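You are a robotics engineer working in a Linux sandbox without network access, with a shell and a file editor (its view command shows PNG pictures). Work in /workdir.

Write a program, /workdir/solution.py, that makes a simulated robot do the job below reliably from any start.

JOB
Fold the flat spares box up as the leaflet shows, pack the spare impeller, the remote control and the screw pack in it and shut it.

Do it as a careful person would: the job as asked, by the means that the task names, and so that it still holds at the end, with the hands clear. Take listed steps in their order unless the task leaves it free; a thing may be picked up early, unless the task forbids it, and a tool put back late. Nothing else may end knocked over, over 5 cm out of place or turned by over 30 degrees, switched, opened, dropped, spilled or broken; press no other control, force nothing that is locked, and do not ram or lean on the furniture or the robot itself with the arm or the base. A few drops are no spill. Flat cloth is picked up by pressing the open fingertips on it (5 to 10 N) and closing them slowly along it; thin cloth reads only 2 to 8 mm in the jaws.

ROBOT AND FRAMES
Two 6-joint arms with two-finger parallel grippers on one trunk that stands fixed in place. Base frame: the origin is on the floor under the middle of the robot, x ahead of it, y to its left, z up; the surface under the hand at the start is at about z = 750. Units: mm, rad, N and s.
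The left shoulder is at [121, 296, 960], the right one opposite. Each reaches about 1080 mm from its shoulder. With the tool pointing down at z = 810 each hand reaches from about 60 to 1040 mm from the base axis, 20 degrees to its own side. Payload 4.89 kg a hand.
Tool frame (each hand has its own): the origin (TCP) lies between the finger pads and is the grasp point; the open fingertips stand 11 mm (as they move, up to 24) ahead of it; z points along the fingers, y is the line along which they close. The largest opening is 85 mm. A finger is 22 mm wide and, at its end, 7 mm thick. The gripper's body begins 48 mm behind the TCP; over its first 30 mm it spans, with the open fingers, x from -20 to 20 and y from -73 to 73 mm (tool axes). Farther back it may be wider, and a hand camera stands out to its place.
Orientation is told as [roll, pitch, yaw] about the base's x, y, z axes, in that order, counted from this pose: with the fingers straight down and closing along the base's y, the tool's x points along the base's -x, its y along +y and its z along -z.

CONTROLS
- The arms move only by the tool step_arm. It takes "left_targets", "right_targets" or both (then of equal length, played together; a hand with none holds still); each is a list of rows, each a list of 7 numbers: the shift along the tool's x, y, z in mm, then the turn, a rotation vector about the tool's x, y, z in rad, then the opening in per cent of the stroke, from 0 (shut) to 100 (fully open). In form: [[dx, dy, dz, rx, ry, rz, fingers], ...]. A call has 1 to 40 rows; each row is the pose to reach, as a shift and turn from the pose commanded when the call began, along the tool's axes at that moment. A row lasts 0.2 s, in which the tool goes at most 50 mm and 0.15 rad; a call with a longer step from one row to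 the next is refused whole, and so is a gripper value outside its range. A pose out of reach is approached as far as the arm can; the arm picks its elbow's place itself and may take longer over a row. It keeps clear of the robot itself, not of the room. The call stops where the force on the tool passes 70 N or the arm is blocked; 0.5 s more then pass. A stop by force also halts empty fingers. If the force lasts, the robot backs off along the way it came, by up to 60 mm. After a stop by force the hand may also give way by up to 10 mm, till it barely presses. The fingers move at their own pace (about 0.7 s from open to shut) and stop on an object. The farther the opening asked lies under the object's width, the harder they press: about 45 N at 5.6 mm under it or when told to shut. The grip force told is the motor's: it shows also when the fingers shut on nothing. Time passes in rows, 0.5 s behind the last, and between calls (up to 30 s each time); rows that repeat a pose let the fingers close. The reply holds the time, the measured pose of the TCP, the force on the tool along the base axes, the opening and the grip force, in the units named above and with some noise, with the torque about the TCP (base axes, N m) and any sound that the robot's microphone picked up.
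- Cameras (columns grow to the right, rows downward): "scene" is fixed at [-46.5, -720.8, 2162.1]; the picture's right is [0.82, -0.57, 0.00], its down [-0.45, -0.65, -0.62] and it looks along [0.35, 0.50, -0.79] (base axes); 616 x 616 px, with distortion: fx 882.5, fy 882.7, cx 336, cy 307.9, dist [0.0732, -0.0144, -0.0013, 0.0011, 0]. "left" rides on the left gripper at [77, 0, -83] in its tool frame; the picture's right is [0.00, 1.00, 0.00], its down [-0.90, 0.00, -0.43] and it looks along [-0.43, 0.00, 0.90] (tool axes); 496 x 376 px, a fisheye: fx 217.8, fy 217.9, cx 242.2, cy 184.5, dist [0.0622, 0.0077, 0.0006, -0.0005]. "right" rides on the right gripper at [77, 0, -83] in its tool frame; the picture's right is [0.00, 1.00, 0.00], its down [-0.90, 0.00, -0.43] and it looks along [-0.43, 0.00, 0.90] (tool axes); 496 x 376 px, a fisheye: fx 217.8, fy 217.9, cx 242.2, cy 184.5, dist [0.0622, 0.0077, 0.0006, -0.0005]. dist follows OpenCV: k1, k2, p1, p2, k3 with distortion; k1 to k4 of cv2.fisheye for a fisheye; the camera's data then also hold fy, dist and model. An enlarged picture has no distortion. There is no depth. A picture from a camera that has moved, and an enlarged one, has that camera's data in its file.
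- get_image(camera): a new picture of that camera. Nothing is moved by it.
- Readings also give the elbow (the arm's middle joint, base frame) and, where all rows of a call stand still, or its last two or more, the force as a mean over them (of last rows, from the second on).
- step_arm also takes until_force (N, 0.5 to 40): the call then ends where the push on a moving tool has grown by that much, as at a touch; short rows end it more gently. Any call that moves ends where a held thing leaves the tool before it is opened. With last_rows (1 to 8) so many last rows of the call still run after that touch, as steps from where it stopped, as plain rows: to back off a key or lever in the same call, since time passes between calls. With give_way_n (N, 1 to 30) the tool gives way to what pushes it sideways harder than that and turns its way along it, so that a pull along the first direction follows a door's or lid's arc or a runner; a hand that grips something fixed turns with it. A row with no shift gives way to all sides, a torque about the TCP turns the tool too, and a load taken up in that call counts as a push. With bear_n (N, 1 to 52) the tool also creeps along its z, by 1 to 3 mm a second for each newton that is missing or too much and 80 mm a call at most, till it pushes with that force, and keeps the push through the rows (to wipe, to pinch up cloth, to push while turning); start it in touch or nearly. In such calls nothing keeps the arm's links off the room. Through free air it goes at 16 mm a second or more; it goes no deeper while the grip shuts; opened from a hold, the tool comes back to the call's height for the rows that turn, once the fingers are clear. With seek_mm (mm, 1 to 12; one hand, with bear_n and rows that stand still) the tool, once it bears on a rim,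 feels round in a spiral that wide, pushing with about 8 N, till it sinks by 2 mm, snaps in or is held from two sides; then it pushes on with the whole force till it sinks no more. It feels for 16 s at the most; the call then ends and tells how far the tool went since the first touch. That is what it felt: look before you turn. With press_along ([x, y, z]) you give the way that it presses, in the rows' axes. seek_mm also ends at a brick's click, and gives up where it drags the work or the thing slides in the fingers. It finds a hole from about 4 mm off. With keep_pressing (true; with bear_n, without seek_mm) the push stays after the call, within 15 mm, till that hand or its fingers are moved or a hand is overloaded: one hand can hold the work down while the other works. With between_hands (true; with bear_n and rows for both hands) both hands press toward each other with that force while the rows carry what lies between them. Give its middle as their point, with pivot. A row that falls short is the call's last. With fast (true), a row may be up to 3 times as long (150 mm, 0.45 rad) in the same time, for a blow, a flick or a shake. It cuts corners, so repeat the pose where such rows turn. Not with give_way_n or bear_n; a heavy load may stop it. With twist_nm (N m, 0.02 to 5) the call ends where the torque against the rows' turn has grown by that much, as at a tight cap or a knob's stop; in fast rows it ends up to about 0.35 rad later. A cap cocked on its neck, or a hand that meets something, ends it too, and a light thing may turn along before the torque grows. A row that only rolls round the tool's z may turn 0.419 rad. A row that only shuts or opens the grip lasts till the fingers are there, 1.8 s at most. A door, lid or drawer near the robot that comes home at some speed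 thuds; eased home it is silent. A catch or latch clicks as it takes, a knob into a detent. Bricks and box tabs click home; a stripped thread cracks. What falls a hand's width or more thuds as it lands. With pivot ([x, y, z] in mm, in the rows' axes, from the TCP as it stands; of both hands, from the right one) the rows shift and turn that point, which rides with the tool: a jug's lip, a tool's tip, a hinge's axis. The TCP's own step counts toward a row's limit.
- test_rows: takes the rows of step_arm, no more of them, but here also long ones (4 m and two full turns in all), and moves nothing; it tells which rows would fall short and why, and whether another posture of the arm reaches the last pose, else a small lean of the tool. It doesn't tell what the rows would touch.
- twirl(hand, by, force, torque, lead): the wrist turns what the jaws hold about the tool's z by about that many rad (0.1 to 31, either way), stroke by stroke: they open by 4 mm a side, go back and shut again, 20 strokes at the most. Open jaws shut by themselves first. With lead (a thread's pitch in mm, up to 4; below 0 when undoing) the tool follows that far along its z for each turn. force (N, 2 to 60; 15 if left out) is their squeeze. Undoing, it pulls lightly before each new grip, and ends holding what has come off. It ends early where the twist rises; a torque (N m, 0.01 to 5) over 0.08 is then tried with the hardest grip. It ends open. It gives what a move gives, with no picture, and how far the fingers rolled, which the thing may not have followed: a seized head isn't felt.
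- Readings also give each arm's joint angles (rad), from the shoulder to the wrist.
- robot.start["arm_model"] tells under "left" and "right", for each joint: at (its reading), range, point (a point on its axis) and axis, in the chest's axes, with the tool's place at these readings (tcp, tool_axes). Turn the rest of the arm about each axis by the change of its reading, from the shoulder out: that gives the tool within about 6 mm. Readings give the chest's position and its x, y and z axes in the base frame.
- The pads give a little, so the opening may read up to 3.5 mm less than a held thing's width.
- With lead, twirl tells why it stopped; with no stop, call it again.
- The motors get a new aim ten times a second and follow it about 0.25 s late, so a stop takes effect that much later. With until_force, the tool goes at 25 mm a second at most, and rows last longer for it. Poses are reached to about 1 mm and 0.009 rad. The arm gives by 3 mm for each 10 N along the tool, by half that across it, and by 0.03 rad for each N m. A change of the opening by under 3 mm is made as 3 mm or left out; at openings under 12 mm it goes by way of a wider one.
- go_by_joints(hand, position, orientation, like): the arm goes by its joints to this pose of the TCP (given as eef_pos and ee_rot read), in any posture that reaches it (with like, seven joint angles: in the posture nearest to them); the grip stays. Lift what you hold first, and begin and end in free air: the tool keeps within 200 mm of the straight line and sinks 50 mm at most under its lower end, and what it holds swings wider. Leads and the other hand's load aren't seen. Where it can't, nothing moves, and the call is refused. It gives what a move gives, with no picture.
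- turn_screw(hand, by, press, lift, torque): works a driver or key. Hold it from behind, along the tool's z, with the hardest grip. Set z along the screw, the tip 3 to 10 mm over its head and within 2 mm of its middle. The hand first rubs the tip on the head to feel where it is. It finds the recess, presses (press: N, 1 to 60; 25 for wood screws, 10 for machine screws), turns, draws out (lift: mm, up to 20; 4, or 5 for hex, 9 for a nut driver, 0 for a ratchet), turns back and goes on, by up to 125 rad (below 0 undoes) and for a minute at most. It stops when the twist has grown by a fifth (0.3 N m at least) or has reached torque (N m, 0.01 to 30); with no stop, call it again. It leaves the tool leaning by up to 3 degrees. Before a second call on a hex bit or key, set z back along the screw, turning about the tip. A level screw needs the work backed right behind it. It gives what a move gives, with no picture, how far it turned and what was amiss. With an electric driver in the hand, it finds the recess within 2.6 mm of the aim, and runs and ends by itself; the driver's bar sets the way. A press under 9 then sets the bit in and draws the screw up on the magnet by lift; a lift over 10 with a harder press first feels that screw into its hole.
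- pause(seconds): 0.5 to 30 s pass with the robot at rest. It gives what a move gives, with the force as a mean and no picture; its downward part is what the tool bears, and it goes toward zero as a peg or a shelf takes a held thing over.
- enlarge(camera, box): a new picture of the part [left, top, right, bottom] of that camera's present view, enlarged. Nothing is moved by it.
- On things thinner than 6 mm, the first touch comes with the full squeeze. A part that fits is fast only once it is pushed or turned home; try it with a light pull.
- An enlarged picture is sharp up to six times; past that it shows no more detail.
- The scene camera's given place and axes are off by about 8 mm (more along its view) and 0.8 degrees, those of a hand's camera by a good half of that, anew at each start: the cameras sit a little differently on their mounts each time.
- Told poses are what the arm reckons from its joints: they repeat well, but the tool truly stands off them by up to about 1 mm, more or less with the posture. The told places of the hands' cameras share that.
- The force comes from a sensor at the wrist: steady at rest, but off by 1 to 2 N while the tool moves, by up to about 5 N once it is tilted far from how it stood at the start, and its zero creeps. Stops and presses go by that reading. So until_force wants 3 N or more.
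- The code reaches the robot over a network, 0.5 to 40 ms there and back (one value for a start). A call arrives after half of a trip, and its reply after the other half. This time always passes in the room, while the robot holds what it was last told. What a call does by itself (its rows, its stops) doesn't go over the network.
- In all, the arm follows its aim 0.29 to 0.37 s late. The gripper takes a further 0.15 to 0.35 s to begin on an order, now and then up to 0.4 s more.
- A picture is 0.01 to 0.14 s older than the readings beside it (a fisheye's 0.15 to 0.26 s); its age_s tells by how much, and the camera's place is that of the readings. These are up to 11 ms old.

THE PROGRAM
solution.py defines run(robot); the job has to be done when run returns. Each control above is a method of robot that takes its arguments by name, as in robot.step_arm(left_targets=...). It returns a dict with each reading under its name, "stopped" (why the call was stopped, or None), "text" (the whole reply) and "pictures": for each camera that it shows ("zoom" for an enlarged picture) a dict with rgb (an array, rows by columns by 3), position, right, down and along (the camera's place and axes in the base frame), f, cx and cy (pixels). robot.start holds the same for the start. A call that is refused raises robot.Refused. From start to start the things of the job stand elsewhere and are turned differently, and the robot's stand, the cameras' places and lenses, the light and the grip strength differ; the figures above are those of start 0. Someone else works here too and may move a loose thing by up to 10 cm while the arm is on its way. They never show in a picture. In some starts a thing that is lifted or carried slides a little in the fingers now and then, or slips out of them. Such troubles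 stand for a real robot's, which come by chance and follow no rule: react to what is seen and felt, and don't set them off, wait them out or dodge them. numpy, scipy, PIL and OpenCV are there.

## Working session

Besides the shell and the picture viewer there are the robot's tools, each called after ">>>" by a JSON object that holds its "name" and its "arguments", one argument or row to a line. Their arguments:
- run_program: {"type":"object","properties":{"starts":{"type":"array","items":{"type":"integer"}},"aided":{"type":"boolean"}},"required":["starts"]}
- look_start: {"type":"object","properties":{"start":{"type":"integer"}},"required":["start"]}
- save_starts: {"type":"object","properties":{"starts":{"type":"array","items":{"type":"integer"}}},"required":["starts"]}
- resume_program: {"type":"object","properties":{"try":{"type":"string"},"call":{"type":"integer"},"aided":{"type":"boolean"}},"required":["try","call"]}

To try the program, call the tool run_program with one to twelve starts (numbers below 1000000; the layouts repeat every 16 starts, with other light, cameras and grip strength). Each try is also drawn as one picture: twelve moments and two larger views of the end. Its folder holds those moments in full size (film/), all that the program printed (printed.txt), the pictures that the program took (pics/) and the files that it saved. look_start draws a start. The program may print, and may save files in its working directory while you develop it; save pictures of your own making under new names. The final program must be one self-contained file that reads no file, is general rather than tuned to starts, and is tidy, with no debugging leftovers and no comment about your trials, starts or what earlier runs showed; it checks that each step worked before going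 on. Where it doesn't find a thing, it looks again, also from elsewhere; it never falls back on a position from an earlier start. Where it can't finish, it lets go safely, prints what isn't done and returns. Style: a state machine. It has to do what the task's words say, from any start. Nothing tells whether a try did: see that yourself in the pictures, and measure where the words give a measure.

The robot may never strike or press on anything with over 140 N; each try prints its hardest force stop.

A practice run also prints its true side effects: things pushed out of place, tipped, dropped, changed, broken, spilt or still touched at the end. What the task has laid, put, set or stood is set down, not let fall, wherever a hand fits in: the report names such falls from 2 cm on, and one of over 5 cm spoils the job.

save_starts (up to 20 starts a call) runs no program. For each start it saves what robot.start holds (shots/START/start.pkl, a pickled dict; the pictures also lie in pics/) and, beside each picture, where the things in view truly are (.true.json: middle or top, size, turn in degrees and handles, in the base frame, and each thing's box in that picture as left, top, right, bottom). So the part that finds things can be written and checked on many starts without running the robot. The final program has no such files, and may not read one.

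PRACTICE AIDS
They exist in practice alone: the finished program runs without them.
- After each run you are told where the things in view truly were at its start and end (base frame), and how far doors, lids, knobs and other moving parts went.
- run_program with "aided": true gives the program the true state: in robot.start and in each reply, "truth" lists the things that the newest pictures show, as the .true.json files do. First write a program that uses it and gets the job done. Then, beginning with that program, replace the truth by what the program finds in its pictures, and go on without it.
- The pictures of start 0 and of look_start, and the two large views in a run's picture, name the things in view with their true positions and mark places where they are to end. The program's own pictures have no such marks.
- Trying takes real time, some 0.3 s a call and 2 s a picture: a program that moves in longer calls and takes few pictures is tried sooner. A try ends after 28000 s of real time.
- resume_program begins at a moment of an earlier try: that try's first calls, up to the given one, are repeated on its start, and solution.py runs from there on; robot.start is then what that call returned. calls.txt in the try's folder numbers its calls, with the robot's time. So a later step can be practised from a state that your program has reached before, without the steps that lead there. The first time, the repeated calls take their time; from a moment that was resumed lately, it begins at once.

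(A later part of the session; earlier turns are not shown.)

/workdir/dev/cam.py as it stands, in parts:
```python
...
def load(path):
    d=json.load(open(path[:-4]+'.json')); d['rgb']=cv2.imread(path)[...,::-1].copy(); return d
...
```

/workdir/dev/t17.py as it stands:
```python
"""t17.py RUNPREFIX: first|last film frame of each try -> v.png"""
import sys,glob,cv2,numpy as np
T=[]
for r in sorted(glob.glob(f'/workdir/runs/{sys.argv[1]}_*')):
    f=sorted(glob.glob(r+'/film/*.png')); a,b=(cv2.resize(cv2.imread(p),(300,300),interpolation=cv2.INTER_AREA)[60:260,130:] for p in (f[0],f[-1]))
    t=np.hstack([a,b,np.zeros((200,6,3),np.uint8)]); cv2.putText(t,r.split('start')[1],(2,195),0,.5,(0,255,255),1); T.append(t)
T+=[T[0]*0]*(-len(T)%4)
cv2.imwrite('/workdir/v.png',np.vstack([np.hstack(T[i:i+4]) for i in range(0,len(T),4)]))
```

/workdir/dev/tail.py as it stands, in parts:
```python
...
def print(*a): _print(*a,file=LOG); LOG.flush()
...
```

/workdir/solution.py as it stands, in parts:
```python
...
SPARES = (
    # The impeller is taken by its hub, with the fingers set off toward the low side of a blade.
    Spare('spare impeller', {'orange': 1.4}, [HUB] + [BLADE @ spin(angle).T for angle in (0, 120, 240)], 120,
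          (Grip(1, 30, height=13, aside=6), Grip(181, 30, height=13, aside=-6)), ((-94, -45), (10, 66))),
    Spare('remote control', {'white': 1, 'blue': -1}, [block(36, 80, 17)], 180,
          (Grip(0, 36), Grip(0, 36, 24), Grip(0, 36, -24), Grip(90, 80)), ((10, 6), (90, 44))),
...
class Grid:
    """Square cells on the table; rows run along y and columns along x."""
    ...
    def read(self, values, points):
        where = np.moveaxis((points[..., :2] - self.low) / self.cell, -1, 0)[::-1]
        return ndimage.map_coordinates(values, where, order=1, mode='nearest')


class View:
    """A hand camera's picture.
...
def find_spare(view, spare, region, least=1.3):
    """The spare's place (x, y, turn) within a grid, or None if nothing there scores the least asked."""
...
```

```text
truly, parts that move: flat spares box right side turns from 90 (shut) to 0 (open) degrees: 0 at the start, 0 to 146.9 on the way, 89.6 at the end; flat spares box right back ear turns from 90 (shut) to 0 (open) degrees: 0 at the start, -28 to 145.8 on the way, 89.6 at the end; flat spares box right front ear turns from 90 (shut) to 0 (open) degrees: -0 at the start, -28 to 138.3 on the way, 89.6 at the end; flat spares box back wall turns from 90 (shut) to 0 (open) degrees: -0 at the start, -0.2 to 90.5 on the way, 89 at the end; flat spares box right lid wing turns from 90 (shut) to 0 (open) degrees: 0 at the start, 0 to 157.5 on the way, 93.2 at the end; flat spares box front wall turns from 90 (shut) to 0 (open) degrees: -0 at the start, -0 to 91 on the way, 89.5 at the end; flat spares box inner wall turns from 90 (shut) to 0 (open) degrees: -0 at the start, -0 to 119.5 on the way, 98.7 at the end; flat spares box wall top turns from 90 (shut) to 0 (open) degrees: -0 at the start,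 -0.1 to 80.5 on the way, 80.5 at the end
The box is folded, packed and shut.

start 1027: the program ran to its end; ended at 781 s after 402 calls; force stops 0; side effects: none; picture: runs/062_start1027/film.png
truly, at the start (base frame, mm): flat spares box middle [619.0, 110.0, 751.0], turned 156.0 degrees; spare impeller middle [980.0, 269.0, 760.0], turned -56.0 degrees; flat spares box inside top [618.0, 108.0, 753.0], turned 156.0 degrees; remote control middle [641.0, 405.0, 758.0], turned -117.0 degrees; screw pack middle [742.0, 425.0, 760.0], turned 108.0 degrees; flat spares box lid middle [533.0, -83.0, 751.0], turned to 0.0 degrees (shut 90.0, open 0.0); flat spares box back wall middle [575.0, 11.0, 751.0], turned to -0.0 degrees (shut 90.0, open 0.0); flat spares box left lid wing middle [639.0, -134.0, 751.0], turned to 0.0 degrees (shut 90.0, open 0.0); flat spares box right front ear middle [545.0, 260.0, 751.0], turned to -0.0 degrees (shut 90.0, open 0.0); flat spares box left back ear middle [692.0, -40.0, 751.0], turned to 0.0 degrees (shut 90.0, open 0.0); flat spares box right lid wing middle [425.0, -39.0, 751.0], turned to 0.0 degrees (shut 90.0, open 0.0); flat spares box right back ear middle [458.0, 64.0, 751.0], turned to 0.0 degrees (shut 90.0, open 0.0); flat spares box lid flap middle [493.0, -173.0, 751.0], turned to 0.0 degrees (shut 90.0, open 0.0); flat spares box left side middle [736.0, 58.0, 751.0], turned to 0.0 degrees (shut 90.0, open 0.0); flat spares box right side middle [502.0, 162.0, 751.0], turned to 0.0 degrees (shut 90.0, open 0.0); flat spares box inner wall middle [687.0, 263.0, 751.0], turned to -0.0 degrees (shut 90.0, open 0.0)
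truly, at the end (base frame, mm): flat spares box middle [634.0, -119.0, 751.0], turned 179.0 degrees; spare impeller middle [670.0, -122.0, 763.0], turned -103.0 degrees; flat spares box inside top [634.0, -121.0, 753.0], turned 179.0 degrees; remote control middle [584.0, -144.0, 761.0], turned -91.0 degrees; screw pack middle [588.0, -83.0, 763.0], turned 89.0 degrees; flat spares box back wall middle [633.0, -201.0, 778.0], turned to 90.0 degrees (shut 90.0, open 0.0); flat spares box right back ear middle [560.0, -196.0, 778.0], turned to 89.6 degrees (shut 90.0, open 0.0); flat spares box left back ear middle [705.0, -199.0, 778.0], turned to 89.6 degrees (shut 90.0, open 0.0); flat spares box lid middle [634.0, -124.0, 802.0], turned to 91.9 degrees (shut 90.0, open 0.0); flat spares box right lid wing middle [538.0, -120.0, 782.0], turned to 93.0 degrees (shut 90.0, open 0.0); flat spares box left lid wing middle [730.0, -123.0, 782.0], turned to 92.9 degrees (shut 90.0, open 0.0); flat spares box right side middle [532.0, -117.0, 778.0], turned to 89.4 degrees (shut 90.0, open 0.0); flat spares box left side middle [736.0, -121.0, 778.0], turned to 89.4 degrees (shut 90.0, open 0.0); flat spares box wall top middle [636.0, -41.0, 805.0], turned to 80.2 degrees (shut 90.0, open 0.0); flat spares box front wall middle [636.0, -37.0, 778.0], turned to 89.5 degrees (shut 90.0, open 0.0); flat spares box inner wall middle [636.0, -45.0, 780.0], turned to 98.9 degrees (shut 90.0, open 0.0)
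truly, parts that move: flat spares box lid turns from 90 (shut) to 0 (open) degrees: 0 at the start, -0.2 to 91.9 on the way, 91.9 at the end; flat spares box back wall turns from 90 (shut) to 0 (open) degrees: -0 at the start, -0.2 to 90.5 on the way, 90 at the end; flat spares box left lid wing turns from 90 (shut) to 0 (open) degrees: 0 at the start, 0 to 156.9 on the way, 92.9 at the end; flat spares box right front ear turns from 90 (shut) to 0 (open) degrees: -0 at the start, -27.9 to 138.7 on the way, 89.6 at the end; flat spares box left back ear turns from 90 (shut) to 0 (open) degrees: 0 at the start, -27.3 to 144.9 on the way, 89.6 at the end; flat spares box right lid wing turns from 90 (shut) to 0 (open) degrees: 0 at the start, 0 to 157.2 on the way, 93 at the end; flat spares box right back ear turns from 90 (shut) to 0 (open) degrees: 0 at the start, -27.9 to 144.9 on the way, 89.6 at the end; flat spares box lid flap turns from 90 (shut) to 0 (open) degrees: 0 at the start, 0 to 111.1 on the way, 88.4 at the end
packing one spare: the fingers close on nothing
The box is folded, packed and shut.
```

```bash
cd /workdir && cp solution.py solution_062.py; cat > dev/t18.py <<'E'
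"""t18.py RUN..: where the left camera's saved pictures show each spare"""
import sys,glob,json,cv2,numpy as np
exec(open('/workdir/solution_062.py').read())
for r in sys.argv[1:]:
    seen={s.name:[] for s in SPARES}
    for p in sorted(glob.glob(f'/workdir/runs/{r}/pics/*_left.png')):
        n=int(p.split('/')[-1][:3])
        if n<310: continue
        j=json.load(open(p[:-3]+'json')); j={k:np.array(v) if isinstance(v,list) else v for k,v in j.items()}; j['rgb']=cv2.imread(p)[...,::-1]
        v=View(j,np.zeros(6))
        for s in SPARES:
            q=find_spare(v,s,Grid((400,-250),(1150,640),3),1.5)
            if q is not None and (not seen[s.name] or math.dist(q[:2],seen[s.name][-1][1:])>15): seen[s.name].append((n,int(q[0]),int(q[1])))
    print(r[-4:],{k[:6]:v for k,v in seen.items() if len(v)>2} or 'no spare seen at a third place')
E
python3 dev/t18.py 062_start1016 062_start1018 062_start1021 062_start1027 062_start1017 062_start1019; ls runs/062_start1017/pics | grep png | tail -22 | sed 's/.png//' | tr '\n' ' '; python3 dev/t17.py 062
```

```text
1016 {'screw ': [(340, 773, 325), (403, 845, 330), (425, 574, -84)]}
1018 {'remote': [(321, 837, 385), (358, 786, 377), (407, 589, -148)]}
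1021 no spare seen at a third place
1027 {'spare ': [(327, 980, 273), (342, 923, 275), (355, 927, 290), (409, 675, -119)]}
1017 {'screw ': [(348, 983, 214), (414, 910, 221), (430, 586, -85)]}
1019 no spare seen at a third place
298_right 307_right 323_right 332_right 343_right 348_left 351_left 363_left 367_left 370_left 382_left 386_left 389_left 408_left 410_right 414_left 417_left 430_left 433_right 440_right 464_right 467_right 
```

View /workdir/v.png

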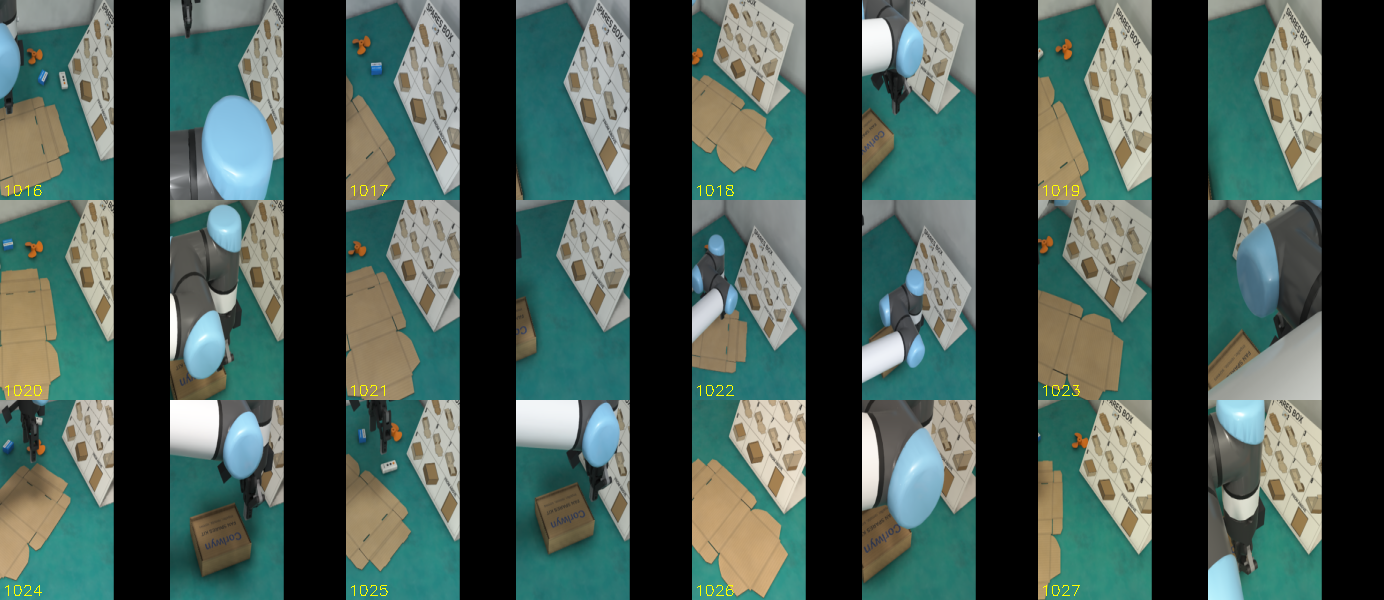

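```bash
cd /workdir && md5sum solution.py; awk '$1>=333 && $1<=372 {printf "%s:%s:%s ",$1,$2,substr($4,1,1)}' runs/062_start1017/calls.txt; echo; for r in 1019 1021; do ls runs/062_start$r/pics | grep left.png | tail -8 | sed 's/_left.png//' | tr '\n' ' '; echo; done; python3 - <<'E'
import cv2,json,glob,numpy as np
rows=[]
for r in (1017,1019,1021):
    P=sorted(glob.glob(f'runs/062_start{r}/pics/*_left.png'))[-6:]; P=[P[i] for i in (0,1,3,4,5)]
    ims=[]
    for p in P:
        im=cv2.resize(cv2.imread(p),None,fx=.58,fy=.58,interpolation=cv2.INTER_AREA); n=p.split('/')[-1][:3]
        if r==1017: j=json.load(open(p[:-3]+'json')); print(n,np.round(j['position']),np.round(j['along'],2),np.round(j['right'],2))
        cv2.putText(im,f'{r}:{n}',(4,14),0,.45,(0,255,255),1); ims.append(im)
    rows.append(np.hstack(ims))
cv2.imwrite('v.png',np.vstack(rows))
E
```

```text
ff0cb3a920318d9da14df5ad14613ec7  solution.py
333:636.5:g 334:637.5:s 335:640.4:s 336:641.4:p 337:641.4:g 338:643.7:s 339:644.7:p 340:644.7:g 341:645.7:s 342:649.2:s 343:651.3:s 344:653.4:s 345:655.4:s 346:657.4:s 347:659.4:s 348:661.4:s 349:662.8:s 350:663.6:s 351:664.5:s 352:665.8:s 353:666.6:s 354:669.2:s 355:670.7:s 356:671.5:s 357:672.5:p 358:672.5:g 359:673.5:p 360:673.5:g 361:675.1:s 362:677.6:s 363:678.6:p 364:678.6:g 365:680.2:s 366:681.2:p 367:681.2:g 368:682.3:s 369:686.1:s 370:688.2:s 371:690.6:s 372:692.0:s 
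367 370 382 386 389 405 411 423 
354 358 361 376 383 390 393 406 
386 [ 658.  281. 1042.] [ 0.65  0.08 -0.76] [-0.01  1.    0.09]
389 [903. 249. 910.] [ 0.57 -0.22 -0.79] [ 0.37  0.93 -0.  ]
414 [ 798.  206. 1001.] [ 0.65  0.07 -0.76] [-0.01  1.    0.09]
417 [837. 241. 929.] [ 0.41 -0.11 -0.9 ] [0.27 0.96 0.  ]
430 [ 601. -111. 1036.] [ 0.43  0.   -0.9 ] [0. 1. 0.]
```

View /workdir/v.png

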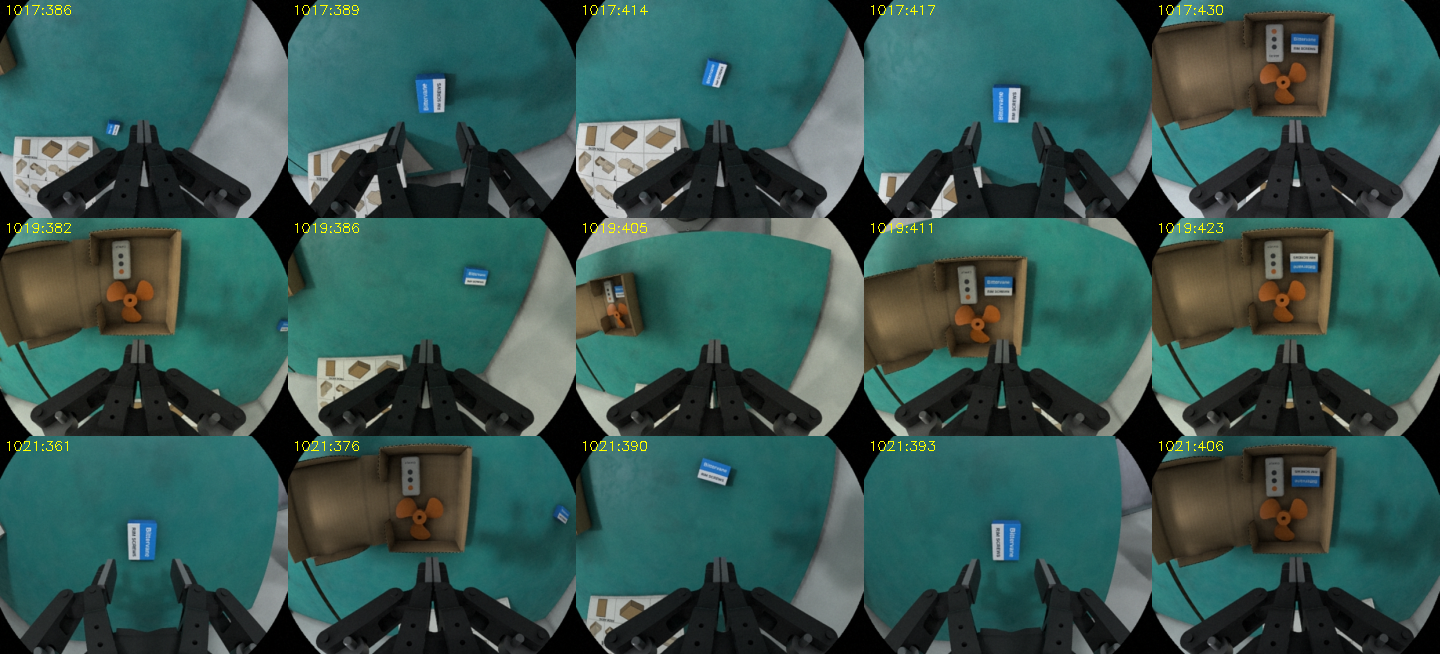

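```bash
cd /workdir && md5sum solution.py solution_062.py && python3 -m py_compile solution.py && wc -l solution.py && grep -nE "open\(|pickle|truth|imwrite|np\.load|np\.save" solution.py; ls -d */ ; ls -dt $(find . -maxdepth 3 -type d -name '*062*') | head -20
```

```text
ff0cb3a920318d9da14df5ad14613ec7  solution.py
ff0cb3a920318d9da14df5ad14613ec7  solution_062.py
1561 solution.py
__pycache__/
dev/
pics/
runs/
shots/
src/
src_051/
src_058/
start0/
./runs/062_start1019
./runs/062_start1027
./runs/062_start1017
./runs/062_start1021
./runs/062_start1020
./runs/062_start1016
./runs/062_start1023
./runs/062_start1018
./runs/062_start1024
./runs/062_start1025
./runs/062_start1022
./runs/062_start1026
```

```bash
cd /workdir && for f in $(find . -maxdepth 4 -name printed.txt -path '*062*' | sort); do echo "== $f"; cat "$f"; done | head -200
```

```text
== ./runs/062_start1016/printed.txt
packing the third spare: the fingers close on nothing
The box is folded, packed and shut.
== ./runs/062_start1017/printed.txt
packing the third spare: a place is out of the left hand's reach
The box is folded, packed and shut.
== ./runs/062_start1018/printed.txt
packing a second spare: the fingers close on nothing
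The box is folded, packed and shut.
== ./runs/062_start1019/printed.txt
packing the third spare: the screw pack has slipped out
The box is folded, packed and shut.
== ./runs/062_start1020/printed.txt
The box is folded, packed and shut.
== ./runs/062_start1021/printed.txt
packing the third spare: the fingers close on nothing
The box is folded, packed and shut.
== ./runs/062_start1022/printed.txt
The box is folded, packed and shut.
== ./runs/062_start1023/printed.txt
The box is folded, packed and shut.
== ./runs/062_start1024/printed.txt
The box is folded, packed and shut.
== ./runs/062_start1025/printed.txt
The box is folded, packed and shut.
== ./runs/062_start1026/printed.txt
The box is folded, packed and shut.
== ./runs/062_start1027/printed.txt
packing one spare: the fingers close on nothing
The box is folded, packed and shut.
```

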